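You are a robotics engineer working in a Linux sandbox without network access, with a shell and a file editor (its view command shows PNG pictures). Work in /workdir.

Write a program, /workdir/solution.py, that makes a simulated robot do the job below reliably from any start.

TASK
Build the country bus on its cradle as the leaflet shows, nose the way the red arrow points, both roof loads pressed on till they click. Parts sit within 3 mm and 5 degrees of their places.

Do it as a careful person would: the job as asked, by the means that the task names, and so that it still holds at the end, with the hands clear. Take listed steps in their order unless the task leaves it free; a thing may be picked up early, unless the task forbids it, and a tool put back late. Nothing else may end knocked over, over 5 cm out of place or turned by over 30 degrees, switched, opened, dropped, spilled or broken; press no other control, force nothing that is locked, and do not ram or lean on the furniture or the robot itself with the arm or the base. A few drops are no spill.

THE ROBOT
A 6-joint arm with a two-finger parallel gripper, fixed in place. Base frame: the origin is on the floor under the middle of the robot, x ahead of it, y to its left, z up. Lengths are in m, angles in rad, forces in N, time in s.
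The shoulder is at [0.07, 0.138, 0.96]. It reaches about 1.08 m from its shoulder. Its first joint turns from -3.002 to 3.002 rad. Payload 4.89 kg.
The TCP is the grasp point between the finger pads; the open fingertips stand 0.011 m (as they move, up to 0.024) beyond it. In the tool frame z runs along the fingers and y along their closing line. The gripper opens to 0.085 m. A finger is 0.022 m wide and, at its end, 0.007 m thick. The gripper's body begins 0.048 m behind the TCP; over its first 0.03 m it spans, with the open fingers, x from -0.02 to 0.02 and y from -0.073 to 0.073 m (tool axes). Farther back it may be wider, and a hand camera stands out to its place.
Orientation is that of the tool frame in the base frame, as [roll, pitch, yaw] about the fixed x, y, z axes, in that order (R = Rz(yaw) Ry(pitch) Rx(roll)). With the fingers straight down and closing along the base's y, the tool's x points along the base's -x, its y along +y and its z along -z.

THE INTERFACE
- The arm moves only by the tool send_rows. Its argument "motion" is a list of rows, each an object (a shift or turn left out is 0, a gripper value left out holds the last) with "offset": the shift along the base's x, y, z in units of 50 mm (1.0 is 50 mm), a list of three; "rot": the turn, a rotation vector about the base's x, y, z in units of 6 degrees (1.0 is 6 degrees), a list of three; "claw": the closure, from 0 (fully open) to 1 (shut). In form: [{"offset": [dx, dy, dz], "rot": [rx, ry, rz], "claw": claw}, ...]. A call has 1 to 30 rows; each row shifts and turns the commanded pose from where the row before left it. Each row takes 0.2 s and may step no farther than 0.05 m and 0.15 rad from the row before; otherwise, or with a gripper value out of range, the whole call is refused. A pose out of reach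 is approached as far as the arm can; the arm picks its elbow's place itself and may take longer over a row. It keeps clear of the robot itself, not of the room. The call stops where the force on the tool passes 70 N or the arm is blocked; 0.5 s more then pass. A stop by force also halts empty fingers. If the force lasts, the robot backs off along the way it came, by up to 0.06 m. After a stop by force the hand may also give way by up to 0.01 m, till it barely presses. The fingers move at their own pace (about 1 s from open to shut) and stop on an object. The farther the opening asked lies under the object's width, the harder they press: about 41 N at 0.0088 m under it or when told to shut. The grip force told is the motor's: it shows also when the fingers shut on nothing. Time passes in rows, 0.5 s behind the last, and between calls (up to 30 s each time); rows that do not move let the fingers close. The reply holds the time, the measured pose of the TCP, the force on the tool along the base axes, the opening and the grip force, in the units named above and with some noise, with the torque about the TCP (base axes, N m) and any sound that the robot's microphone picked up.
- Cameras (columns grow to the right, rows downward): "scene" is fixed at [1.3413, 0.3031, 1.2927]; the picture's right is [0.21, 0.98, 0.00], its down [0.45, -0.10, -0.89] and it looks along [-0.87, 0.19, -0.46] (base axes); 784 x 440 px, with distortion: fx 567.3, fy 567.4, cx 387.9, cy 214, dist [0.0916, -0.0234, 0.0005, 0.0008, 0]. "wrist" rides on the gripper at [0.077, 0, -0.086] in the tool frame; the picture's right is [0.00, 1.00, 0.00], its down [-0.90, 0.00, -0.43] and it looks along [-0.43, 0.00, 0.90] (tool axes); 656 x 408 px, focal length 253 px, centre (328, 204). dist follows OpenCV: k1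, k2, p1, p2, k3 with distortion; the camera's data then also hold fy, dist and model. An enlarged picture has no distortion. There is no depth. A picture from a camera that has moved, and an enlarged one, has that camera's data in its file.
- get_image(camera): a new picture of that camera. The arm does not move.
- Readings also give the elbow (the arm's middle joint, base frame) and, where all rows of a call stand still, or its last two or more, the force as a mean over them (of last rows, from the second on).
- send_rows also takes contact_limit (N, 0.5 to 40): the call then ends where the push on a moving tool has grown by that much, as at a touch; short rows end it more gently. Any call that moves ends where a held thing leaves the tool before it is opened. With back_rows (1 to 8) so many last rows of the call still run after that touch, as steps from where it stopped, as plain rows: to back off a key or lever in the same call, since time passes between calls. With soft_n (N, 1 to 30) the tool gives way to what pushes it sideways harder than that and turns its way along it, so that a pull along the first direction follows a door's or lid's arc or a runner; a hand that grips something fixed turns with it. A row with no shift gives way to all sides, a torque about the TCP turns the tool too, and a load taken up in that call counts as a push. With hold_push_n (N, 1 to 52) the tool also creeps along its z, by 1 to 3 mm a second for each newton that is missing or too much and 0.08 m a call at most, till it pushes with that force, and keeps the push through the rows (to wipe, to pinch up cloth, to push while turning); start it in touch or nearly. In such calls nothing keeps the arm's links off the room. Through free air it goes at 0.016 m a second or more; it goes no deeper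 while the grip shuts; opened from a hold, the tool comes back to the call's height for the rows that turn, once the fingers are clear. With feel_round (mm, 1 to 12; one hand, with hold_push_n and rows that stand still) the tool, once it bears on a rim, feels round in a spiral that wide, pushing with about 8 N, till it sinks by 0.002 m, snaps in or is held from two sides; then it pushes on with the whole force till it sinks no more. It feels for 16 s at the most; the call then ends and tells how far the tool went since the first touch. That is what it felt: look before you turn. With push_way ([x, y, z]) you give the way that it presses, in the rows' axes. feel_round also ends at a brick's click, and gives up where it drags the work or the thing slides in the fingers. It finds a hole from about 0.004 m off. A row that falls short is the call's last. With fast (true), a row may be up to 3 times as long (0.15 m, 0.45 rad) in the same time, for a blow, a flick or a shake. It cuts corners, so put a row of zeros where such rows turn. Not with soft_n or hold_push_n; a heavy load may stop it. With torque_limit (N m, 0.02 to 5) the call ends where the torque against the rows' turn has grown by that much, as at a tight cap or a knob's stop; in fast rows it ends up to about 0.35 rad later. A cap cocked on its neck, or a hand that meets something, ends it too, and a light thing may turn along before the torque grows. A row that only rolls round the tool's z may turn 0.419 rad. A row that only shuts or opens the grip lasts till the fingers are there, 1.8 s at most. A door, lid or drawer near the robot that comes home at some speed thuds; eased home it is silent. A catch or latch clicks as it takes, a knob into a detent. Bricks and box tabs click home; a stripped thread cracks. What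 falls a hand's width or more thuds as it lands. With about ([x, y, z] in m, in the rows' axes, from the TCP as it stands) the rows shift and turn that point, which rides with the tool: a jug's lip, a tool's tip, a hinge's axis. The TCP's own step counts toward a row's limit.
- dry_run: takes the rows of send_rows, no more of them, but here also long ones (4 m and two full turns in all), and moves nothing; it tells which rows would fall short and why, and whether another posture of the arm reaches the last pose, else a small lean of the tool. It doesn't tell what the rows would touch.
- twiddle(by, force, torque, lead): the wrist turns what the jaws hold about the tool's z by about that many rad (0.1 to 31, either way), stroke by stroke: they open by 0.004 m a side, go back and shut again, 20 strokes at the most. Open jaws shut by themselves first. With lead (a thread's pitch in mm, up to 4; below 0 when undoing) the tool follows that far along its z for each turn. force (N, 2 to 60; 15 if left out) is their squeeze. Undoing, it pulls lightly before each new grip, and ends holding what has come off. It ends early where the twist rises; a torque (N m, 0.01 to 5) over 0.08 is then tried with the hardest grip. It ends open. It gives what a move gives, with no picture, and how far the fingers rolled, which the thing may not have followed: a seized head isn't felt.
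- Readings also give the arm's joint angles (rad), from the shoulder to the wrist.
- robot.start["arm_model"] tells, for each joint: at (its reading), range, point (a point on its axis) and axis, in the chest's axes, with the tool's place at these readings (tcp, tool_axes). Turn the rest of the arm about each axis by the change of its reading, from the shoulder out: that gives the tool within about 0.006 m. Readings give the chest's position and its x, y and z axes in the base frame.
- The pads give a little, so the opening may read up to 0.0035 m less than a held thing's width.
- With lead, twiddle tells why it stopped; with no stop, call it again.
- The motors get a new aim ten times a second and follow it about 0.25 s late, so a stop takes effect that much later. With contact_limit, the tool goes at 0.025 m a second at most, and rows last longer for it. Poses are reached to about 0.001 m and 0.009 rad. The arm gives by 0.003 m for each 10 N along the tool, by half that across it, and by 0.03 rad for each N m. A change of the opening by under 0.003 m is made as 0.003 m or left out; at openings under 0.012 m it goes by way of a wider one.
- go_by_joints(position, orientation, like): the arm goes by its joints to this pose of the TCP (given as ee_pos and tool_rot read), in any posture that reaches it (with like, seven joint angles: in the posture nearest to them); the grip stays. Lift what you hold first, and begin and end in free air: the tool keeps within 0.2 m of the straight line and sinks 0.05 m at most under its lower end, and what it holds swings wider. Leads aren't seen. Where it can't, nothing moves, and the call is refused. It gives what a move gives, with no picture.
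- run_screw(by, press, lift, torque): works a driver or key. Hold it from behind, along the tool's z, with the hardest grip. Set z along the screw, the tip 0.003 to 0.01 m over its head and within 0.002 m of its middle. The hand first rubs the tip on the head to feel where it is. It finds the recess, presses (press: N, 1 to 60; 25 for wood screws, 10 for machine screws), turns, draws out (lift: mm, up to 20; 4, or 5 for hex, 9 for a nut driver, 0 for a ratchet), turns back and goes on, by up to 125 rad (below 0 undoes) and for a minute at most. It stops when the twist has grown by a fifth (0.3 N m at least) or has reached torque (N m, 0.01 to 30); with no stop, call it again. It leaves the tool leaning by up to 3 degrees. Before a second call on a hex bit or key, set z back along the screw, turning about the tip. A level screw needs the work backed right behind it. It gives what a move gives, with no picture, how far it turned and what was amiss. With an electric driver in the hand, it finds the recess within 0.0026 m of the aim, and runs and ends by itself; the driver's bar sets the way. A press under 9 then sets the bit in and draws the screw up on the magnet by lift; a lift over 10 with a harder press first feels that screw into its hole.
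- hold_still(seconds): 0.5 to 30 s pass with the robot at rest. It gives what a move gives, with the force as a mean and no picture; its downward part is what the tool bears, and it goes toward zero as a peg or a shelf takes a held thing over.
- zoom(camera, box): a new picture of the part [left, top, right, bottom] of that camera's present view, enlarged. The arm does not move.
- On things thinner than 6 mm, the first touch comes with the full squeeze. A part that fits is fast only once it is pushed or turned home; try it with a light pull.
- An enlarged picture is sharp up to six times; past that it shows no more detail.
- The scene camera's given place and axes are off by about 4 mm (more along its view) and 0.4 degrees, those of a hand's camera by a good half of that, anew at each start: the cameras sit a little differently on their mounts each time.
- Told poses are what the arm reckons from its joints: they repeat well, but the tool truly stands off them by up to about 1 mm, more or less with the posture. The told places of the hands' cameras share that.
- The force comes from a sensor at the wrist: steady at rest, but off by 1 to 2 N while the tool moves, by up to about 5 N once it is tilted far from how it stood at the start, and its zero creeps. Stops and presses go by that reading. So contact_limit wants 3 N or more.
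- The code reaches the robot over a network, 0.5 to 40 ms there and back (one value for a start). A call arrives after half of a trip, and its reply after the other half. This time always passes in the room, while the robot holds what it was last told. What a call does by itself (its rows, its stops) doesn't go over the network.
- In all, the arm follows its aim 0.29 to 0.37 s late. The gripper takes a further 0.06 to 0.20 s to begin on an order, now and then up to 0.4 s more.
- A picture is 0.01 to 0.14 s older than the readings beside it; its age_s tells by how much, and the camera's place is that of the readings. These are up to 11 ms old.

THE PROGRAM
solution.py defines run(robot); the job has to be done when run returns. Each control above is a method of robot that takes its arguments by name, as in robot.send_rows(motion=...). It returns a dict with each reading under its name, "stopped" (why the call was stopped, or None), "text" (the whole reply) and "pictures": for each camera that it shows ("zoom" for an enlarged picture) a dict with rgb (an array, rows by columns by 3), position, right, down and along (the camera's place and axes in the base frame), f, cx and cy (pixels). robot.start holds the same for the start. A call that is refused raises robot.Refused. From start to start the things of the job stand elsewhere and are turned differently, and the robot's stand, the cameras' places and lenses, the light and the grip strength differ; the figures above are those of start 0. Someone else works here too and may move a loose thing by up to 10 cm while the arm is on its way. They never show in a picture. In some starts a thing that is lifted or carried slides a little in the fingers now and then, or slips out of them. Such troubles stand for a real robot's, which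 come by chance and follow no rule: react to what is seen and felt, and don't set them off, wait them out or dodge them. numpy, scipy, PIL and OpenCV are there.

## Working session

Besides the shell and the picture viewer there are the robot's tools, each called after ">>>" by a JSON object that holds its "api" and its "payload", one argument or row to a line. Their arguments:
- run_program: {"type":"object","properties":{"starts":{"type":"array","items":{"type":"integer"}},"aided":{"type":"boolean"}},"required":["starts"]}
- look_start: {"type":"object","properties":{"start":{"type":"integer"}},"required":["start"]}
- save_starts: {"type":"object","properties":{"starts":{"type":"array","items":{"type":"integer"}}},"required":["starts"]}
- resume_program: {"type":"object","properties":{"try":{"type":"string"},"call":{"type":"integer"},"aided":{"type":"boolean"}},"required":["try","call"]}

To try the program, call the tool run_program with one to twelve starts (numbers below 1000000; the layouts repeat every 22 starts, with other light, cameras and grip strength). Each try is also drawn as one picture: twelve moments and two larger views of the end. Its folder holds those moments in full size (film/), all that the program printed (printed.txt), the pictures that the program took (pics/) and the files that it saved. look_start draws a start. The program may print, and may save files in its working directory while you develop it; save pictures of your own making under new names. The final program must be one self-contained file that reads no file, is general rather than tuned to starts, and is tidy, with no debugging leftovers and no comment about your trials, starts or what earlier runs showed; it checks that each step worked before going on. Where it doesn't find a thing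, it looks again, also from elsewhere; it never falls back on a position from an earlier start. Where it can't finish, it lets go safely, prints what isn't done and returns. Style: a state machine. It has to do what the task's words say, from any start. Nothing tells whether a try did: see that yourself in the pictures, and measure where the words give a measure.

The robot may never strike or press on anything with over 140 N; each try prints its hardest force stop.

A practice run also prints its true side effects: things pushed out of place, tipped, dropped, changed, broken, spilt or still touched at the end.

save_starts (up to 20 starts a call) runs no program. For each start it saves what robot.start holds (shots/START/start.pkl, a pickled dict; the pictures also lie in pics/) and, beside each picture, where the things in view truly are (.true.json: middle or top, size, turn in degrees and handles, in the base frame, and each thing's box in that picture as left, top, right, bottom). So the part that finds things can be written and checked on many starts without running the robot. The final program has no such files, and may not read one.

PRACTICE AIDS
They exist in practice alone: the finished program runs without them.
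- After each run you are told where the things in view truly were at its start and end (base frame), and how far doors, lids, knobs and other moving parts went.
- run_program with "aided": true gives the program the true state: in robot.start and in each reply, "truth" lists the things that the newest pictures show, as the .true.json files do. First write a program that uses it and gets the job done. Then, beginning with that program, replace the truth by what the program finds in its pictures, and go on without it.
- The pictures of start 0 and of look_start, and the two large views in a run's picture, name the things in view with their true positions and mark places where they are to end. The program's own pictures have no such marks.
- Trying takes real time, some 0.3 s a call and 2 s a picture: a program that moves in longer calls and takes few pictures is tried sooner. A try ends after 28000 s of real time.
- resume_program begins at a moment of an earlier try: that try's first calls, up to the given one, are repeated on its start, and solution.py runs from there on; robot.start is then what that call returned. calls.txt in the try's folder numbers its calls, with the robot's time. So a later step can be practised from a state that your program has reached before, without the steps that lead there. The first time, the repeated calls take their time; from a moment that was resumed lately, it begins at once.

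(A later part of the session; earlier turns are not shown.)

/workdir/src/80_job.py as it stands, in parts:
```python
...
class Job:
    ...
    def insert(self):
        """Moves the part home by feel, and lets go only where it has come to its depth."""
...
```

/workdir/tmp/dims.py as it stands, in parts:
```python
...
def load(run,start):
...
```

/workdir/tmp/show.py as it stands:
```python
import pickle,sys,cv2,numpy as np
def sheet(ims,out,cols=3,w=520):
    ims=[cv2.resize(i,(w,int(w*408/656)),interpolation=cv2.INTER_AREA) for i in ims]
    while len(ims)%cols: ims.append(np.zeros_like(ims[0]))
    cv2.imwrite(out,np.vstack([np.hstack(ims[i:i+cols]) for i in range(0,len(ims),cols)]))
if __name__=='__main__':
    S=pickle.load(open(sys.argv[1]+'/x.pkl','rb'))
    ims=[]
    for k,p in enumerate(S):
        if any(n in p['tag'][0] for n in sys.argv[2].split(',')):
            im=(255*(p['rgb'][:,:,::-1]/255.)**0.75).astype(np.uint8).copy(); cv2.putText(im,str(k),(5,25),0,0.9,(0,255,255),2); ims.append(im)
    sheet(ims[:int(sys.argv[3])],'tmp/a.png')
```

>>> {"api": "run_program", "payload": {
  "starts": [177,185,186,187,188,189,190,192]
}}

```text
start 177: the program ran to its end; ended at 791 s after 544 calls; force stops 0; side effects: none; picture: runs/033_start177/film.png
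truly, at the start (base frame, m): bus chassis middle [0.303, 0.478, 0.759], turned -1.0 degrees; wheel set middle [0.149, 0.356, 0.76], turned -104.0 degrees; wheel set middle [0.28, 0.364, 0.76], turned 161.0 degrees; bus bumper middle [0.176, 0.702, 0.747], turned 26.0 degrees; bus bonnet middle [0.009, 0.388, 0.754], turned -132.0 degrees; bus body middle [0.64, 0.714, 0.755], turned -179.0 degrees; bus bench middle [0.496, 0.677, 0.761], turned 59.0 degrees; bus bench middle [0.453, 0.402, 0.761], turned -137.0 degrees; bus bench middle [0.366, 0.392, 0.761], turned 24.0 degrees; windscreen panel middle [0.523, 0.565, 0.78], turned 0.0 degrees; tail board middle [0.661, 0.351, 0.774], turned 128.0 degrees; spare wheel middle [0.595, 0.472, 0.755], turned 176.0 degrees; bus roof middle [0.037, 0.62, 0.753], turned -91.0 degrees; toy milk churn middle [0.377, 0.714, 0.753], turned -157.0 degrees; toy coffee sack middle [0.575, 0.402, 0.757], turned -78.0 degrees
truly, at the end (base frame, m): bus chassis middle [0.33, 0.575, 0.785], turned 0.0 degrees; wheel set middle [0.414, 0.575, 0.776], turned 0.0 degrees; wheel set middle [0.262, 0.576, 0.776], turned 0.0 degrees; bus bumper middle [0.441, 0.575, 0.784], turned 0.0 degrees; bus bonnet middle [0.417, 0.574, 0.811], turned 0.0 degrees; bus body middle [0.299, 0.575, 0.812], turned 0.0 degrees; bus bench middle [0.299, 0.575, 0.827], turned -1.0 degrees; bus bench middle [0.34, 0.575, 0.827], turned -1.0 degrees; bus bench middle [0.257, 0.576, 0.827], turned 0.0 degrees; windscreen panel middle [0.378, 0.575, 0.84], turned 0.0 degrees; tail board middle [0.212, 0.575, 0.84], turned 0.0 degrees; spare wheel middle [0.208, 0.575, 0.833], turned 0.0 degrees; bus roof middle [0.298, 0.575, 0.881], turned -1.0 degrees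; toy milk churn middle [0.328, 0.574, 0.898], turned -105.0 degrees; toy coffee sack middle [0.258, 0.575, 0.897], turned -131.0 degrees; leaflet middle [0.42, 0.87, 0.873], turned 3.0 degrees
The bus is built.

start 185: the program ran to its end; ended at 687 s after 464 calls; force stops 0; side effects: none; picture: runs/033_start185/film.png
truly, at the start (base frame, m): bus chassis middle [0.441, 0.446, 0.759], turned -179.0 degrees; wheel set middle [0.101, 0.485, 0.76], turned -88.0 degrees; wheel set middle [0.168, 0.564, 0.76], turned -91.0 degrees; bus bumper middle [0.283, 0.388, 0.747], turned -101.0 degrees; bus bonnet middle [0.049, 0.383, 0.754], turned 126.0 degrees; bus body middle [0.723, 0.75, 0.755], turned -84.0 degrees; bus bench middle [0.532, 0.251, 0.761], turned -118.0 degrees; bus bench middle [0.465, 0.324, 0.761], turned 173.0 degrees; bus bench middle [0.504, 0.705, 0.761], turned -119.0 degrees; windscreen panel middle [0.573, 0.565, 0.78], turned 0.0 degrees; tail board middle [0.633, 0.72, 0.774], turned -76.0 degrees; spare wheel middle [0.778, 0.503, 0.755], turned -147.0 degrees; bus roof middle [0.052, 0.666, 0.753], turned -72.0 degrees; toy milk churn middle [0.435, 0.725, 0.753], turned 63.0 degrees; toy coffee sack middle [0.679, 0.505, 0.757], turned -66.0 degrees
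truly, at the end (base frame, m): bus chassis middle [0.38, 0.575, 0.785], turned 0.0 degrees; wheel set middle [0.465, 0.575, 0.776], turned 180.0 degrees; wheel set middle [0.311, 0.575, 0.776], turned 180.0 degrees; bus bumper middle [0.491, 0.575, 0.784], turned 0.0 degrees; bus bonnet middle [0.467, 0.575, 0.811], turned 0.0 degrees; bus body middle [0.349, 0.575, 0.812], turned 0.0 degrees; bus bench middle [0.391, 0.575, 0.827], turned -1.0 degrees; bus bench middle [0.349, 0.575, 0.827], turned 0.0 degrees; bus bench middle [0.307, 0.576, 0.827], turned 0.0 degrees; windscreen panel middle [0.429, 0.575, 0.84], turned 0.0 degrees; tail board middle [0.262, 0.576, 0.84], turned -1.0 degrees; spare wheel middle [0.258, 0.576, 0.833], turned 179.0 degrees; bus roof middle [0.349, 0.575, 0.881], turned 0.0 degrees; toy milk churn middle [0.379, 0.575, 0.898], turned -90.0 degrees; toy coffee sack middle [0.309, 0.575, 0.897], turned -61.0 degrees; leaflet middle [0.411, 0.882, 0.873], turned -1.0 degrees
The bus is built.

start 186: the program ran to its end; ended at 766 s after 492 calls; force stops 0; side effects: none; picture: runs/033_start186/film.png
truly, at the start (base frame, m): bus chassis middle [0.466, 0.373, 0.759], turned -92.0 degrees; wheel set middle [0.093, 0.531, 0.76], turned 149.0 degrees; wheel set middle [0.372, 0.356, 0.76], turned 125.0 degrees; bus bumper middle [0.196, 0.369, 0.747], turned -170.0 degrees; bus bonnet middle [0.275, 0.507, 0.754], turned 88.0 degrees; bus body middle [0.864, 0.516, 0.755], turned -89.0 degrees; bus bench middle [0.547, 0.699, 0.761], turned 155.0 degrees; bus bench middle [0.767, 0.321, 0.761], turned -64.0 degrees; bus bench middle [0.951, 0.499, 0.761], turned -169.0 degrees; windscreen panel middle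 [0.673, 0.565, 0.78], turned 0.0 degrees; tail board middle [0.526, 0.364, 0.774], turned -156.0 degrees; spare wheel middle [0.824, 0.64, 0.755], turned 11.0 degrees; bus roof middle [0.192, 0.64, 0.753], turned 87.0 degrees; toy milk churn middle [0.631, 0.446, 0.753], turned -20.0 degrees; toy coffee sack middle [0.718, 0.379, 0.757], turned 2.0 degrees; baluster middle [0.068, 0.61, 0.765], turned 0.0 degrees
truly, at the end (base frame, m): bus chassis middle [0.48, 0.575, 0.785], turned 0.0 degrees; wheel set middle [0.564, 0.575, 0.776], turned 180.0 degrees; wheel set middle [0.411, 0.575, 0.776], turned 0.0 degrees; bus bumper middle [0.591, 0.576, 0.784], turned 0.0 degrees; bus bonnet middle [0.567, 0.575, 0.811], turned 0.0 degrees; bus body middle [0.449, 0.575, 0.812], turned -180.0 degrees; bus bench middle [0.407, 0.575, 0.827], turned 0.0 degrees; bus bench middle [0.449, 0.575, 0.827], turned 0.0 degrees; bus bench middle [0.491, 0.576, 0.827], turned 0.0 degrees; windscreen panel middle [0.528, 0.575, 0.84], turned 180.0 degrees; tail board middle [0.361, 0.574, 0.84], turned 0.0 degrees; spare wheel middle [0.358, 0.574, 0.833], turned 0.0 degrees; bus roof middle [0.449, 0.574, 0.881], turned 0.0 degrees; toy milk churn middle [0.479, 0.574, 0.898], turned -92.0 degrees; toy coffee sack middle [0.409, 0.574, 0.897], turned -69.0 degrees; leaflet middle [0.511, 0.855, 0.873], turned 1.0 degrees
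The bus is built.

start 187: the program ran to its end; ended at 800 s after 538 calls; force stops 0; side effects: none; picture: runs/033_start187/film.png
truly, at the start (base frame, m): bus chassis middle [0.464, 0.153, 0.759], turned 39.0 degrees; wheel set middle [0.402, 0.187, 0.76], turned 142.0 degrees; wheel set middle [0.636, 0.064, 0.76], turned 36.0 degrees; bus bumper middle [0.351, 0.414, 0.747], turned 124.0 degrees; bus bonnet middle [0.696, 0.37, 0.754], turned 157.0 degrees; bus body middle [0.947, -0.135, 0.755], turned 38.0 degrees; bus bench middle [0.71, -0.149, 0.761], turned -42.0 degrees; bus bench middle [0.579, -0.018, 0.761], turned 99.0 degrees; bus bench middle [0.958, -0.271, 0.761], turned 141.0 degrees; windscreen panel middle [0.84, 0.03, 0.78], turned -45.0 degrees; tail board middle [0.854, 0.222, 0.774], turned -8.0 degrees; spare wheel middle [0.93, 0.118, 0.755], turned -18.0 degrees; bus roof middle [0.541, 0.473, 0.753], turned -128.0 degrees; toy milk churn middle [0.649, -0.037, 0.753], turned 177.0 degrees; toy coffee sack middle [0.774, 0.254, 0.757], turned 111.0 degrees
truly, at the end (base frame, m): bus chassis middle [0.71, 0.173, 0.785], turned -45.0 degrees; wheel set middle [0.771, 0.114, 0.776], turned -45.0 degrees; wheel set middle [0.662, 0.222, 0.776], turned -45.0 degrees; bus bumper middle [0.789, 0.095, 0.784], turned -45.0 degrees; bus bonnet middle [0.772, 0.112, 0.811], turned -45.0 degrees; bus body middle [0.688, 0.195, 0.812], turned -45.0 degrees; bus bench middle [0.687, 0.195, 0.827], turned -45.0 degrees; bus bench middle [0.658, 0.224, 0.827], turned -45.0 degrees; bus bench middle [0.717, 0.166, 0.827], turned -45.0 degrees; windscreen panel middle [0.744, 0.139, 0.84], turned 135.0 degrees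; tail board middle [0.626, 0.257, 0.84], turned -45.0 degrees; spare wheel middle [0.624, 0.259, 0.833], turned -45.0 degrees; bus roof middle [0.688, 0.196, 0.881], turned -45.0 degrees; toy milk churn middle [0.709, 0.175, 0.898], turned -134.0 degrees; toy coffee sack middle [0.66, 0.224, 0.897], turned 80.0 degrees; leaflet middle [0.924, 0.365, 0.873], turned -44.0 degrees
The bus is built.

start 188: the program ran to its end; ended at 895 s after 621 calls; force stops 0; side effects: none; picture: runs/033_start188/film.png
truly, at the start (base frame, m): bus chassis middle [0.695, -0.332, 0.759], turned 94.0 degrees; wheel set middle [0.425, -0.379, 0.76], turned -107.0 degrees; wheel set middle [0.383, -0.293, 0.76], turned -48.0 degrees; bus bumper middle [0.654, 0.037, 0.747], turned -106.0 degrees; bus bonnet middle [0.382, -0.029, 0.754], turned -67.0 degrees; bus body middle [0.576, -0.753, 0.755], turned -162.0 degrees; bus bench middle [0.4, -0.497, 0.761], turned 11.0 degrees; bus bench middle [0.338, -0.575, 0.761], turned 61.0 degrees; bus bench middle [0.429, -0.586, 0.761], turned -79.0 degrees; windscreen panel middle [0.565, -0.523, 0.78], turned -90.0 degrees; tail board middle [0.648, -0.534, 0.774], turned -45.0 degrees; spare wheel middle [0.828, -0.628, 0.755], turned 10.0 degrees; bus roof middle [0.668, -0.098, 0.753], turned 128.0 degrees; toy milk churn middle [0.411, -0.664, 0.753], turned 19.0 degrees; toy coffee sack middle [0.712, -0.534, 0.757], turned 1.0 degrees
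truly, at the end (base frame, m): bus chassis middle [0.575, -0.329, 0.785], turned -90.0 degrees; wheel set middle [0.576, -0.261, 0.776], turned 89.0 degrees; wheel set middle [0.575, -0.414, 0.776], turned 88.0 degrees; bus bumper middle [0.575, -0.441, 0.784], turned -90.0 degrees; bus bonnet middle [0.575, -0.416, 0.811], turned -90.0 degrees; bus body middle [0.576, -0.299, 0.812], turned -90.0 degrees; bus bench middle [0.576, -0.257, 0.827], turned -90.0 degrees; bus bench middle [0.576, -0.34, 0.827], turned -90.0 degrees; bus bench middle [0.576, -0.299, 0.827], turned -90.0 degrees; windscreen panel middle [0.576, -0.378, 0.84], turned 90.0 degrees; tail board middle [0.576, -0.212, 0.84], turned -90.0 degrees; spare wheel middle [0.576, -0.208, 0.833], turned -90.0 degrees; bus roof middle [0.576, -0.299, 0.881], turned -90.0 degrees; toy milk churn middle [0.576, -0.329, 0.898], turned 0.0 degrees; toy coffee sack middle [0.576, -0.259, 0.897], turned -59.0 degrees; leaflet middle [0.876, -0.345, 0.873], turned -88.0 degrees
The bus is built.

start 189: the program ran to its end; ended at 747 s after 561 calls; force stops 0; side effects: none; picture: runs/033_start189/film.png
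truly, at the start (base frame, m): bus chassis middle [0.327, 0.573, 0.759], turned -3.0 degrees; wheel set middle [0.058, 0.475, 0.76], turned -178.0 degrees; wheel set middle [0.077, 0.585, 0.76], turned -58.0 degrees; bus bumper middle [0.251, 0.471, 0.747], turned -157.0 degrees; bus bonnet middle [0.094, 0.78, 0.754], turned 15.0 degrees; bus body middle [0.763, 0.678, 0.755], turned -80.0 degrees; bus bench middle [0.504, 0.481, 0.761], turned -135.0 degrees; bus bench middle [0.386, 0.505, 0.761], turned 76.0 degrees; bus bench middle [0.432, 0.769, 0.761], turned -76.0 degrees; windscreen panel middle [0.523, 0.665, 0.78], turned 0.0 degrees; tail board middle [0.609, 0.779, 0.774], turned -51.0 degrees; spare wheel middle [0.622, 0.841, 0.755], turned -31.0 degrees; bus roof middle [-0.006, 0.741, 0.753], turned 88.0 degrees; toy milk churn middle [0.503, 0.789, 0.753], turned 51.0 degrees; toy coffee sack middle [0.499, 0.575, 0.757], turned -72.0 degrees
truly, at the end (base frame, m): bus chassis middle [0.33, 0.675, 0.785], turned 0.0 degrees; wheel set middle [0.415, 0.675, 0.776], turned 180.0 degrees; wheel set middle [0.262, 0.674, 0.776], turned -180.0 degrees; bus bumper middle [0.441, 0.675, 0.784], turned 0.0 degrees; bus bonnet middle [0.417, 0.674, 0.811], turned 0.0 degrees; bus body middle [0.299, 0.674, 0.812], turned 0.0 degrees; bus bench middle [0.341, 0.674, 0.827], turned 0.0 degrees; bus bench middle [0.299, 0.675, 0.827], turned 0.0 degrees; bus bench middle [0.258, 0.674, 0.827], turned 0.0 degrees; windscreen panel middle [0.379, 0.675, 0.84], turned 0.0 degrees; tail board middle [0.212, 0.675, 0.84], turned 0.0 degrees; spare wheel middle [0.209, 0.675, 0.833], turned -180.0 degrees; bus roof middle [0.299, 0.676, 0.881], turned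 0.0 degrees; toy milk churn middle [0.329, 0.676, 0.898], turned -113.0 degrees; toy coffee sack middle [0.259, 0.676, 0.897], turned 175.0 degrees; leaflet middle [0.291, 0.956, 0.873], turned 4.0 degrees
The bus is built.

start 190: the program ran to its end; ended at 724 s after 486 calls; force stops 0; side effects: none; picture: runs/033_start190/film.png
truly, at the start (base frame, m): bus chassis middle [0.298, 0.505, 0.759], turned -164.0 degrees; wheel set middle [0.176, 0.791, 0.76], turned -66.0 degrees; wheel set middle [-0.102, 0.51, 0.76], turned 79.0 degrees; bus bumper middle [0.039, 0.544, 0.747], turned -87.0 degrees; bus bonnet middle [0.134, 0.503, 0.754], turned 176.0 degrees; bus body middle [0.677, 0.786, 0.755], turned 54.0 degrees; bus bench middle [0.462, 0.537, 0.761], turned -34.0 degrees; bus bench middle [0.385, 0.786, 0.761], turned -178.0 degrees; bus bench middle [0.534, 0.784, 0.761], turned 86.0 degrees; windscreen panel middle [0.473, 0.665, 0.78], turned 0.0 degrees; tail board middle [0.448, 0.79, 0.774], turned 123.0 degrees; spare wheel middle [0.656, 0.504, 0.755], turned -144.0 degrees; bus roof middle [0.021, 0.699, 0.753], turned 130.0 degrees; toy milk churn middle [0.561, 0.839, 0.753], turned 121.0 degrees; toy coffee sack middle [0.325, 0.789, 0.757], turned 51.0 degrees
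truly, at the end (base frame, m): bus chassis middle [0.279, 0.675, 0.785], turned 0.0 degrees; wheel set middle [0.211, 0.674, 0.776], turned 0.0 degrees; wheel set middle [0.365, 0.675, 0.776], turned 180.0 degrees; bus bumper middle [0.391, 0.675, 0.784], turned 0.0 degrees; bus bonnet middle [0.367, 0.675, 0.811], turned 0.0 degrees; bus body middle [0.248, 0.675, 0.812], turned 0.0 degrees; bus bench middle [0.249, 0.675, 0.827], turned 0.0 degrees; bus bench middle [0.206, 0.675, 0.827], turned 0.0 degrees; bus bench middle [0.29, 0.675, 0.827], turned 0.0 degrees; windscreen panel middle [0.328, 0.676, 0.84], turned 0.0 degrees; tail board middle [0.161, 0.675, 0.84], turned 0.0 degrees; spare wheel middle [0.157, 0.675, 0.833], turned 0.0 degrees; bus roof middle [0.249, 0.675, 0.881], turned 0.0 degrees; toy milk churn middle [0.279, 0.676, 0.898], turned -67.0 degrees; toy coffee sack middle [0.209, 0.675, 0.897], turned -174.0 degrees; leaflet middle [0.28, 0.939, 0.873], turned 0.0 degrees
The bus is built.

start 192: the program ran to its end; ended at 767 s after 542 calls; force stops 0; side effects: none; picture: runs/033_start192/film.png
truly, at the start (base frame, m): bus chassis middle [0.454, 0.473, 0.759], turned 170.0 degrees; wheel set middle [0.223, 0.673, 0.76], turned 133.0 degrees; wheel set middle [0.379, 0.335, 0.76], turned 43.0 degrees; bus bumper middle [0.409, 0.68, 0.747], turned 41.0 degrees; bus bonnet middle [0.264, 0.455, 0.754], turned 92.0 degrees; bus body middle [0.848, 0.455, 0.755], turned -83.0 degrees; bus bench middle [0.712, 0.459, 0.761], turned -150.0 degrees; bus bench middle [0.5, 0.38, 0.761], turned -116.0 degrees; bus bench middle [0.516, 0.693, 0.761], turned 24.0 degrees; windscreen panel middle [0.623,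 0.565, 0.78], turned 0.0 degrees; tail board middle [0.672, 0.305, 0.774], turned 6.0 degrees; spare wheel middle [0.582, 0.594, 0.756], turned 90.0 degrees; bus roof middle [0.105, 0.588, 0.753], turned -88.0 degrees; toy milk churn middle [0.67, 0.659, 0.753], turned -80.0 degrees; toy coffee sack middle [0.835, 0.682, 0.757], turned -142.0 degrees
truly, at the end (base frame, m): bus chassis middle [0.43, 0.575, 0.785], turned 0.0 degrees; wheel set middle [0.362, 0.576, 0.776], turned 0.0 degrees; wheel set middle [0.515, 0.574, 0.776], turned 180.0 degrees; bus bumper middle [0.541, 0.574, 0.784], turned 0.0 degrees; bus bonnet middle [0.517, 0.575, 0.811], turned 0.0 degrees; bus body middle [0.399, 0.575, 0.812], turned 180.0 degrees; bus bench middle [0.441, 0.575, 0.827], turned 0.0 degrees; bus bench middle [0.398, 0.575, 0.827], turned 0.0 degrees; bus bench middle [0.356, 0.575, 0.827], turned 0.0 degrees; windscreen panel middle [0.478, 0.575, 0.84], turned 0.0 degrees; tail board middle [0.311, 0.576, 0.84], turned 0.0 degrees; spare wheel middle [0.308, 0.576, 0.833], turned 0.0 degrees; bus roof middle [0.399, 0.576, 0.881], turned 0.0 degrees; toy milk churn middle [0.429, 0.575, 0.898], turned 93.0 degrees; toy coffee sack middle [0.359, 0.576, 0.897], turned 82.0 degrees; leaflet middle [0.431, 0.865, 0.873], turned -4.0 degrees
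The bus is built.
```

```bash
cd /workdir; for s in 177 185 186 187 188 189 190 192; do echo "== $s"; grep -E "proud|nudge spare|snug churn|TROUBLE|verify .*-> find|nowhere" runs/033_start$s/log.txt | grep -vE "^(carry|pick|align|insert|drag|snug):" | sed -E 's/the arm stopped: stopped in//; s/; the commanded.*//' | cut -c1-140; done; echo; grep -v " review " runs/032_start157/log.txt | tail -12 | cut -c1-150; grep -h "review churn \[" runs/032_start157/log.txt
```

```text
== 177
[ 217.6 #184] carry TROUBLE  row 8: the held thing left the tool
[ 568.6 #413]   proud -0.67 [ 0.67 -0.05 -0.68 -0.    0.06 -0.26] accept
[ 579.8 #418] nudge spare wheel -> find cpu 0.1 (True, array([ 0.47,  0.28, -0.28]))
[ 586.4 #424]   proud -0.48 [ 0.48  0.12 -0.56  0.    0.1  -0.21] accept
[ 775.0 #531] snug churn -> review cpu 0.2 (False, array([-6.77, -0.21, -0.64]))
== 185
[ 523.6 #364]   proud -0.13 [ 0.13 -0.05 -0.62  0.   -0.    0.06] accept
[ 534.8 #369] nudge spare wheel -> find cpu 0.1 (True, array([-0.35,  0.03, -0.05]))
[ 541.4 #375]   proud -0.4 [ 0.4   0.03 -0.48  0.    0.08 -0.22] accept
[ 666.2 #448] snug churn -> review cpu 0.2 (False, array([-5.38,  0.16, -1.36]))
== 186
[ 193.2 #153] pick TROUBLE the wheel set is not where it was
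[ 600.5 #392]   proud -0.2 [ 0.2  -0.54 -0.77  0.    0.08 -0.04] accept
[ 611.6 #397] nudge spare wheel -> find cpu 0.1 (True, array([ 0.01, -0.76, -0.02]))
[ 618.7 #403]   proud 0.16 [-0.16 -0.28 -0.57  0.   -0.07  0.16] accept
[ 749.7 #479] snug churn -> review cpu 0.1 (False, array([-5.92, -0.06, -0.77]))
== 187
[  46.9 #22] calibrate TROUBLE the cradle is not clear in the pictures
[  46.9 #22] locate TROUBLE the cradle is not clear in the pictures
[  49.4 #23] locate TROUBLE the arm fell short
[  50.3 #24] locate TROUBLE the arm fell short
[ 626.4 #433]   proud -0.68 [ 0.68 -0.16 -0.08 -0.   -0.02 -0.11] accept
[ 637.5 #438] nudge spare wheel -> find cpu 0.1 (True, array([ 0.85, -0.31,  0.69]))
[ 644.4 #444]   proud -0.64 [ 0.64  0.72 -1.68 -0.    0.21  0.07] accept
[ 778.8 #524] snug churn -> review cpu 0.1 (False, array([-5.22,  5.36, -0.17]))
== 188
[ 395.4 #309] insert TROUBLE the bench does not go in
[ 415.1 #325] insert TROUBLE the bench does not go in
[ 430.8 #338] verify bench -> find cpu 0.3 [ 0.7  -1.65  1.89  0.86  0.24  0.04] q 0.71
[ 518.2 #398] insert TROUBLE the tail board does not go in
[ 630.4 #469]   proud -0.06 [ 0.06  0.25 -0.55 -0.    0.   -0.1 ] accept
[ 641.7 #474] nudge spare wheel -> find cpu 0.1 (True, array([ 0.63, -0.48, -0.5 ]))
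[ 648.7 #480]   proud -0.49 [ 0.49  0.31 -0.83  0.    0.1   0.27] accept
[ 792.9 #562] snug churn -> review cpu 0.1 (False, array([-0.36,  5.82, -0.98]))
== 189
[ 267.3 #247] carry TROUBLE  row 5: the held thing left the tool
[ 553.0 #434]   proud -0.54 [ 0.54 -0.17  0.11 -0.   -0.11 -0.11] accept
[ 564.2 #439] nudge spare wheel -> find cpu 0.1 (True, array([-0.73, -0.1 , -0.84]))
[ 571.6 #445]   proud -0.27 [ 0.27 -0.09  0.99 -0.   -0.11 -0.19] accept
[ 731.4 #548] snug churn -> review cpu 0.1 (False, array([-4.96,  0.16, -1.36]))
== 190
[ 517.6 #366]   proud -0.11 [ 0.11 -0.43 -0.02 -0.   -0.39 -0.28] accept
[ 529.4 #371] nudge spare wheel -> find cpu 0.1 (True, array([-0.15, -0.83,  0.21]))
[ 536.7 #377]   proud 0.18 [-0.18  0.3  -2.14 -0.    0.4   0.03] accept
[ 707.9 #473] snug churn -> review cpu 0.1 (False, array([-5.69, -0.13, -1.16]))
== 192
[ 129.6 #155] pick TROUBLE the chassis is not where it was
[ 145.1 #163] pick TROUBLE the chassis is not where it was
[ 598.7 #443]   proud 0.74 [-0.74  0.33 -0.54 -0.   -0.16 -0.  ] accept
[ 610.4 #448] nudge spare wheel -> find cpu 0.1 (True, array([ 1.38, -0.96, -0.52]))
[ 617.5 #454]   proud -0.01 [ 0.01  0.38 -0.52  0.   -0.01  0.06] accept
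[ 745.3 #528] snug churn -> review cpu 0.1 (False, array([-6.06,  0.08, -1.21]))

[ 638.2 #68]   held q 0.76 [ 0.24 -0.27 -0.1   0.01 -0.05 -0.03] slip [ 0.11  0.05 -0.67] cpu 0.7
[ 640.7 #71]   held q 0.70 [-0.   -0.07 -0.01  0.01 -0.05 -0.04] slip [ 0.15  0.19 -0.66] cpu 0.6
[ 643.4 #72]    stop: row 7: touch 5.0 F [-0.7  0.  -0.2] w 0.0261 ['heard: snap']
[ 643.4 #72] insert churn -> release cpu 0.0 [-0.08  0.19  1.09 -0.13 -0.01 -0.  ]
[ 647.0 #76] verify churn -> find cpu 0.3 [ 0.22 -0.9   2.98 -0.16 -0.01 -0.  ] q 0.25
[ 665.1 #91]   inspect churn True q 0.78 [330.85 623.97 896.99] up [0. 0. 1.] cpu 0.8
[ 665.1 #91] find churn -> accept cpu 0.8 
The churn is in place.
[ 665.1 #91] find churn -> snug cpu 0.0 
[ 675.9 #95]    stop: row 13: touch 4.0 F [ 0.5 -0.3 -0.4] w 0.0 
The bus is built.
[ 696.3 #109] finish churn -> None cpu 0.0 
[ 692.9 #108]   review churn [-0.36 -1.05  0.09 -0.12  0.12 -0.  ] q 0.61
```

```bash
cd /workdir && head -16 runs/033_start187/log.txt | cut -c1-200; head -50 runs/033_start187/calls.txt | tr '\n' ';'; echo; echo; grep -vE " review " runs/033_start188/log.txt | sed -n '1,4p;48,135p' | cut -c1-150
```

```text
[  46.9 #22] calibrate TROUBLE the cradle is not clear in the pictures
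[  46.9 #22] locate TROUBLE the cradle is not clear in the pictures
locate: the cradle is not clear in the pictures
[  46.9 #22] recover  -> locate cpu 0.0 
[  49.4 #23]    stop: None None F [0.1 0.5 0.5] w 0.0851 ['out of reach, approached as far as the arm can: row 7 (row 7: joint 3 at its end (1 is at the shoulder); short by 0.008 m and 0.0 rad)']
[  49.4 #23] locate TROUBLE the arm fell short
locate: the arm fell short
[  49.4 #23] recover  -> locate cpu 0.0 
[  50.3 #24]    stop: None None F [ 0.2 -0.2  0.4] w 0.0851 ['out of reach, approached as far as the arm can: row 1 (row 1: joint 3 at its end (1 is at the shoulder); short by 0.005 m and 0.0 rad)']
[  50.3 #24] locate TROUBLE the arm fell short
locate: the arm fell short
[  50.3 #24] recover  -> locate cpu 0.0 
[ 102.7 #51]   mount [ 0.26  5.15 -7.68  0.05 -0.35  0.33] cradle [710.43 173.53 744.99] -45.3
[ 102.7 #51] locate  -> survey cpu 18.0 
[ 174.8 #162]   inspect churn True q 0.71 [649.75 -37.16 758.05] up [ 1.   -0.   -0.01] cpu 0.8
[ 192.4 #174]   mount [-0.5   2.09 -3.75  0.11 -0.08 -0.03] cradle [710.95 173.17 740.17] -44.84
1 2.1 s send_rows;2 2.1 s get_image;3 15.8 s send_rows;4 22.4 s send_rows;5 23.2 s send_rows;6 23.2 s get_image;7 23.3 s zoom;8 24.7 s zoom;9 25.9 s zoom;10 34.1 s send_rows;11 36.1 s send_rows;12 36.2 s get_image;13 36.2 s zoom;14 40.5 s send_rows;15 40.5 s get_image;16 40.5 s zoom;17 44.8 s send_rows;18 44.8 s get_image;19 44.8 s zoom;20 46.9 s send_rows;21 46.9 s get_image;22 46.9 s zoom;23 49.4 s send_rows;24 50.3 s send_rows;25 51.6 s send_rows;26 51.7 s get_image;27 64.2 s send_rows;28 66.5 s send_rows;29 66.5 s get_image;30 66.5 s zoom;31 68.2 s zoom;32 69.6 s zoom;33 78.1 s send_rows;34 80.9 s send_rows;35 80.9 s get_image;36 81.0 s zoom;37 82.5 s zoom;38 84.4 s zoom;39 86.0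 s zoom;40 91.9 s send_rows;41 91.9 s get_image;42 91.9 s zoom;43 96.2 s send_rows;44 96.2 s get_image;45 96.2 s zoom;46 100.5 s send_rows;47 100.5 s get_image;48 100.6 s zoom;49 102.7 s send_rows;50 102.7 s get_image;

[  31.9 #20]   mount [-0.9   1.56 -0.65  0.11 -0.08  0.22] cradle [ 575.4  -329.96  739.4 ] -90.16
[  31.9 #20] locate  -> survey cpu 12.5 
[ 115.5 #138]   mount [-1.22  1.36 -1.19  0.06 -0.04  0.15] cradle [ 575.08 -329.96  740.19] -90.1
[ 115.5 #138] survey  -> find cpu 26.3 cradle:0.79 body:0.75 bench:0.81 bench:0.75 bench:0.62 windscreen:0.73 tail board:0.69 wheel set:0.74 wheel set
The bonnet is in place.
[ 289.2 #247]   inspect body True q 0.65 [ 575.83 -752.74  755.53] up [-0.   -0.01  1.  ] cpu 0.5
[ 289.2 #247] plan body -> pick cpu 0.4 w58 c0.0+0.1+0.1 lean 10>10 open 72 seat=True
[ 306.8 #254] pick body -> carry cpu 0.3 opening 58.0 of 58.0
[ 312.8 #257]   held q 0.49 [ 0.27  0.16  0.08  0.01 -0.16 -0.08] slip [0. 0. 0.] cpu 1.6
[ 317.3 #260]   held q 0.48 [-0.53  0.91  1.69  0.07 -0.16  0.06] slip [ 0.59 -0.    1.  ] cpu 1.8
[ 320.7 #261]    stop: row 6: touch 5.0 F [ 0.6 -0.5  0.6] w 0.058 
[ 322.2 #262] insert body -> release cpu 0.0 [ 0.24  0.25  1.5  -0.15  0.09  0.1 ]
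[ 325.8 #266] verify body -> accept cpu 0.2 [-0.75  0.19  0.3   0.2   0.07 -1.31] q 0.55
The body is in place.
[ 330.6 #269]   inspect bench True q 0.67 [ 399.68 -497.57  760.61] up [-0.01 -0.    1.  ] cpu 0.5
[ 330.6 #269] plan bench -> pick cpu 0.2 w6 c0.2+0.0+0.0 lean 0>0 open 20 seat=True
[ 340.3 #275] pick bench -> carry cpu 0.1 opening 6.1 of 5.6
[ 346.1 #278]   held q 0.70 [ 0.22  0.52 -0.09  0.07  0.06  0.08] slip [-0.12 -0.13 -0.25] cpu 0.5
[ 348.5 #281]   held q 0.73 [ 0.46  0.56  0.03  0.06 -0.03  0.08] slip [ 0.03 -0.21 -0.15] cpu 0.5
[ 351.3 #282]    stop: row 9: touch 5.0 F [0.6 0.3 0. ] w 0.0061 
[ 353.2 #283] insert bench -> release cpu 0.0 [ 0.21  0.78 -0.42 -0.   -0.03  0.08]
[ 356.4 #287] verify bench -> accept cpu 0.3 [-0.07  1.38 -0.2  -0.18  0.32 -0.46] q 0.83
The bench is in place.
[ 362.2 #290]   inspect bench True q 0.80 [ 428.31 -585.88  760.67] up [ 0. -0.  1.] cpu 0.4
[ 362.2 #290] plan bench -> pick cpu 0.0 w6 c0.2+0.0+0.0 lean 0>0 open 20 seat=True
[ 376.5 #297] pick bench -> carry cpu 0.1 opening 6.1 of 5.6
[ 382.1 #300]   held q 0.42 [31.89  0.41 -4.24 -0.44 24.05  0.24] slip [-0.   -0.03 -0.25] cpu 1.6
[ 385.6 #303]   held q 0.41 [32.12  0.56 -4.12 -0.58 23.98  0.69] slip [ 0.15 -0.04 -0.18] cpu 1.2
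[ 388.6 #306]   held q 0.50 [31.86  0.57 -4.24 -0.72 23.99  1.11] slip [ 0.21 -0.06 -0.23] cpu 1.2
[ 391.7 #307]    stop: row 7: touch 5.0 F [-0.2  0.4 -1. ] w 0.0061 
[ 393.6 #308]    stop: row 7: touch 10.0 F [ 0.3 -0.4  0. ] w 0.0061 
[ 395.4 #309] insert TROUBLE the bench does not go in
insert: the bench does not go in
[ 397.1 #310] recover bench -> carry cpu 0.0 
[ 398.8 #313]   held q 0.51 [31.45  0.61 -4.33 -0.76 24.08  1.37] slip [ 0.05  0.   -0.12] cpu 1.2
[ 401.9 #316]   held q 0.46 [34.41  0.33 -6.71 -0.29 26.76  0.57] slip [ 0.04 -0.01 -0.11] cpu 1.9
[ 405.1 #319]   held q 0.48 [31.08  0.49 -5.67 -0.53 21.15  0.59] slip [ 0.13 -0.04 -0.16] cpu 1.8
[ 408.3 #322]   held q 0.41 [30.89  0.63 -5.68 -0.74 21.16  0.94] slip [ 0.15  0.02 -0.13] cpu 1.2
[ 412.0 #323]    stop: row 10: touch 5.0 F [ 0.1  0.2 -0.6] w 0.0061 
[ 413.2 #324]    stop: row 4: touch 10.0 F [ 0.1 -0.3 -0.7] w 0.0061 
[ 415.1 #325] insert TROUBLE the bench does not go in
insert: the bench does not go in
[ 416.8 #326] recover bench -> carry cpu 0.0 
[ 418.5 #329]   held q 0.50 [30.61  0.67 -5.78 -0.91 21.29  1.17] slip [ 0.17  0.   -0.18] cpu 1.2
[ 421.6 #332]   held q 0.37 [30.45  0.59 -5.9  -1.08 21.42  1.24] slip [ 0.16  0.02 -0.23] cpu 1.8
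[ 425.3 #333]    stop: row 7: touch 5.0 F [ 0.9  0.1 -1.6] w 0.0061 
[ 427.4 #334]    stop: row 8: touch 10.0 F [ 1.1 -0.2 -0.6] w 0.0061 
[ 427.4 #334] insert bench -> release cpu 0.0 [ 0.83  0.46  2.68 -0.1   0.1  -0.14]
[ 430.8 #338] verify bench -> find cpu 0.3 [ 0.7  -1.65  1.89  0.86  0.24  0.04] q 0.71
[ 453.0 #356]   inspect bench True q 0.59 [ 574.72 -299.21  827.49] up [0. 0. 1.] cpu 3.2
[ 453.0 #356] find bench -> accept cpu 3.3 
The bench is in place.
[ 460.2 #359]   inspect bench True q 0.80 [ 338.47 -574.48  761.28] up [-0. -0.  1.] cpu 0.4
[ 460.2 #359] plan bench -> pick cpu 0.1 w6 c0.2+0.0+0.0 lean 0>0 open 20 seat=True
[ 469.4 #365] pick bench -> carry cpu 0.1 opening 6.1 of 5.6
[ 478.6 #369]   held q 0.78 [-0.08 -0.06 -0.13 -0.05  0.08 -0.04] slip [-0.01  0.04 -0.18] cpu 0.5
[ 481.0 #372]   held q 0.79 [-0.02 -0.15 -0.12 -0.03  0.03 -0.1 ] slip [ 0.04  0.09 -0.1 ] cpu 0.5
[ 484.6 #373]    stop: row 12: touch 5.0 F [0.8 0.1 0.8] w 0.0061 
[ 484.6 #373] insert bench -> release cpu 0.0 [ 0.19  0.44  0.57  0.42 -0.11  0.09]
[ 487.7 #377] verify bench -> accept cpu 0.4 [ 0.16  0.2   0.42 -0.02 -0.2  -0.12] q 0.65
The bench is in place.
[ 491.5 #380]   inspect tail board True q 0.87 [ 647.97 -534.04  774.44] up [-0. -0.  1.] cpu 0.7
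[ 491.5 #380] plan tail board -> pick cpu 0.2 w46 c0.0+0.0+0.0 lean 0>0 open 60 seat=True
[ 502.1 #386] pick tail board -> carry cpu 0.1 opening 46.0 of 46.0
[ 507.6 #389]   held q 0.78 [-0.55 -0.09  1.34 -0.14  0.44  0.01] slip [ 0.1  -0.18 -0.12] cpu 0.6
[ 510.1 #392]   held q 0.75 [ 0.01  0.1   0.27  0.16 -0.19  0.05] slip [ 0.17 -0.07 -0.2 ] cpu 0.6
[ 511.9 #395]   held q 0.75 [0.02 0.17 0.17 0.26 0.   0.04] slip [ 0.07 -0.15 -0.18] cpu 0.6
[ 515.0 #396]    stop: row 10: touch 5.0 F [-0.3 -0.2  0.6] w 0.046 
[ 516.3 #397]    stop: row 4: touch 10.0 F [-0.7  0.6 -0.3] w 0.046 
[ 518.2 #398] insert TROUBLE the tail board does not go in
insert: the tail board does not go in
[ 519.9 #399] recover tail board -> carry cpu 0.0 
[ 521.5 #402]   held q 0.68 [-0.3  -0.04  0.06 -0.06 -0.14  0.  ] slip [ 0.07 -0.14 -0.07] cpu 0.5
[ 524.0 #405]   held q 0.78 [-0.01 -0.    0.19  0.24 -0.05  0.03] slip [ 0.13 -0.11 -0.13] cpu 0.5
[ 527.5 #406]    stop: row 12: touch 5.0 F [-0.2  0.9  0.7] w 0.046 
[ 527.5 #406] insert tail board -> release cpu 0.0 [ 0.33  0.47 -0.08 -0.11  0.08  0.25]
[ 530.7 #410] verify tail board -> accept cpu 0.3 [ 0.33  0.45 -0.08  0.06  0.17  0.21] q 0.81
The tail board is in place.
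[ 556.5 #428]   inspect windscreen True q 0.89 [ 565.05 -522.72  780.09] up [ 0. -0.  1.] cpu 1.3
[ 556.5 #428] plan windscreen -> pick cpu 0.2 w46 c0.0+0.0+0.0 lean 0>0 open 60 seat=True
[ 567.7 #434] pick windscreen -> carry cpu 0.1 opening 46.0 of 46.0
[ 576.0 #438]   held q 0.91 [-0.54  0.14  1.29  0.07  0.55 -0.  ] slip [-0.23  0.07 -0.15] cpu 0.5
[ 578.2 #441]   held q 0.91 [-0.18  0.13  1.1   0.19  0.32 -0.03] slip [-0.15  0.12 -0.07] cpu 0.5
[ 582.0 #442] insert windscreen -> release cpu 0.0 [ 0.25  0.21 -1.16  0.12  0.22 -0.09]
[ 585.4 #446] verify windscreen -> accept cpu 0.3 [ 0.69  0.37 -0.29 -0.06 -0.17 -0.11] q 0.89
The windscreen is in place.
[ 596.5 #450]   inspect spare wheel True q 0.92 [ 827.29 -627.83  755.79] up [-0.  1. -0.] cpu 0.4
[ 596.5 #450] plan spare wheel -> pick cpu 1.3 w32 c0.8+1.3+1.4 lean 30>30 open 46 seat=True
[ 611.9 #457] pick spare wheel -> carry cpu 0.2 opening 30.9 of 31.8
[ 619.9 #461]   held q 0.79 [-0.15 -0.67 -0.2  -0.   -0.04 -0.  ] slip [ 0.18 -0.13  0.08] cpu 0.6
[ 623.4 #464]   held q 0.83 [-0.11 -0.6  -0.13 -0.   -0.06 -0.  ] slip [ 0.13 -0.23  0.02] cpu 0.6
[ 626.8 #465] insert spare wheel -> release cpu 0.0 [ 0.56 -0.06 -0.1   0.25  0.21 -0.14]
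```

```bash
cd /workdir && python3 - <<'E'
import sys,cv2,glob,json
sys.path.insert(0,'tmp')
from show import sheet
ims=[]
for f in sorted(glob.glob('runs/033_start187/pics/0[0-2]*.png'))[:16]:
    im=cv2.imread(f); j=json.load(open(f[:-3]+'json')); cv2.putText(im,f.split('/')[-1][:-4]+' '+str([round(v,2) for v in j['position']]),(5,25),0,0.8,(0,255,255),2); ims.append(im)
sheet(ims,'tmp/a.png',4,400)
E
```

```text
(no output)
```

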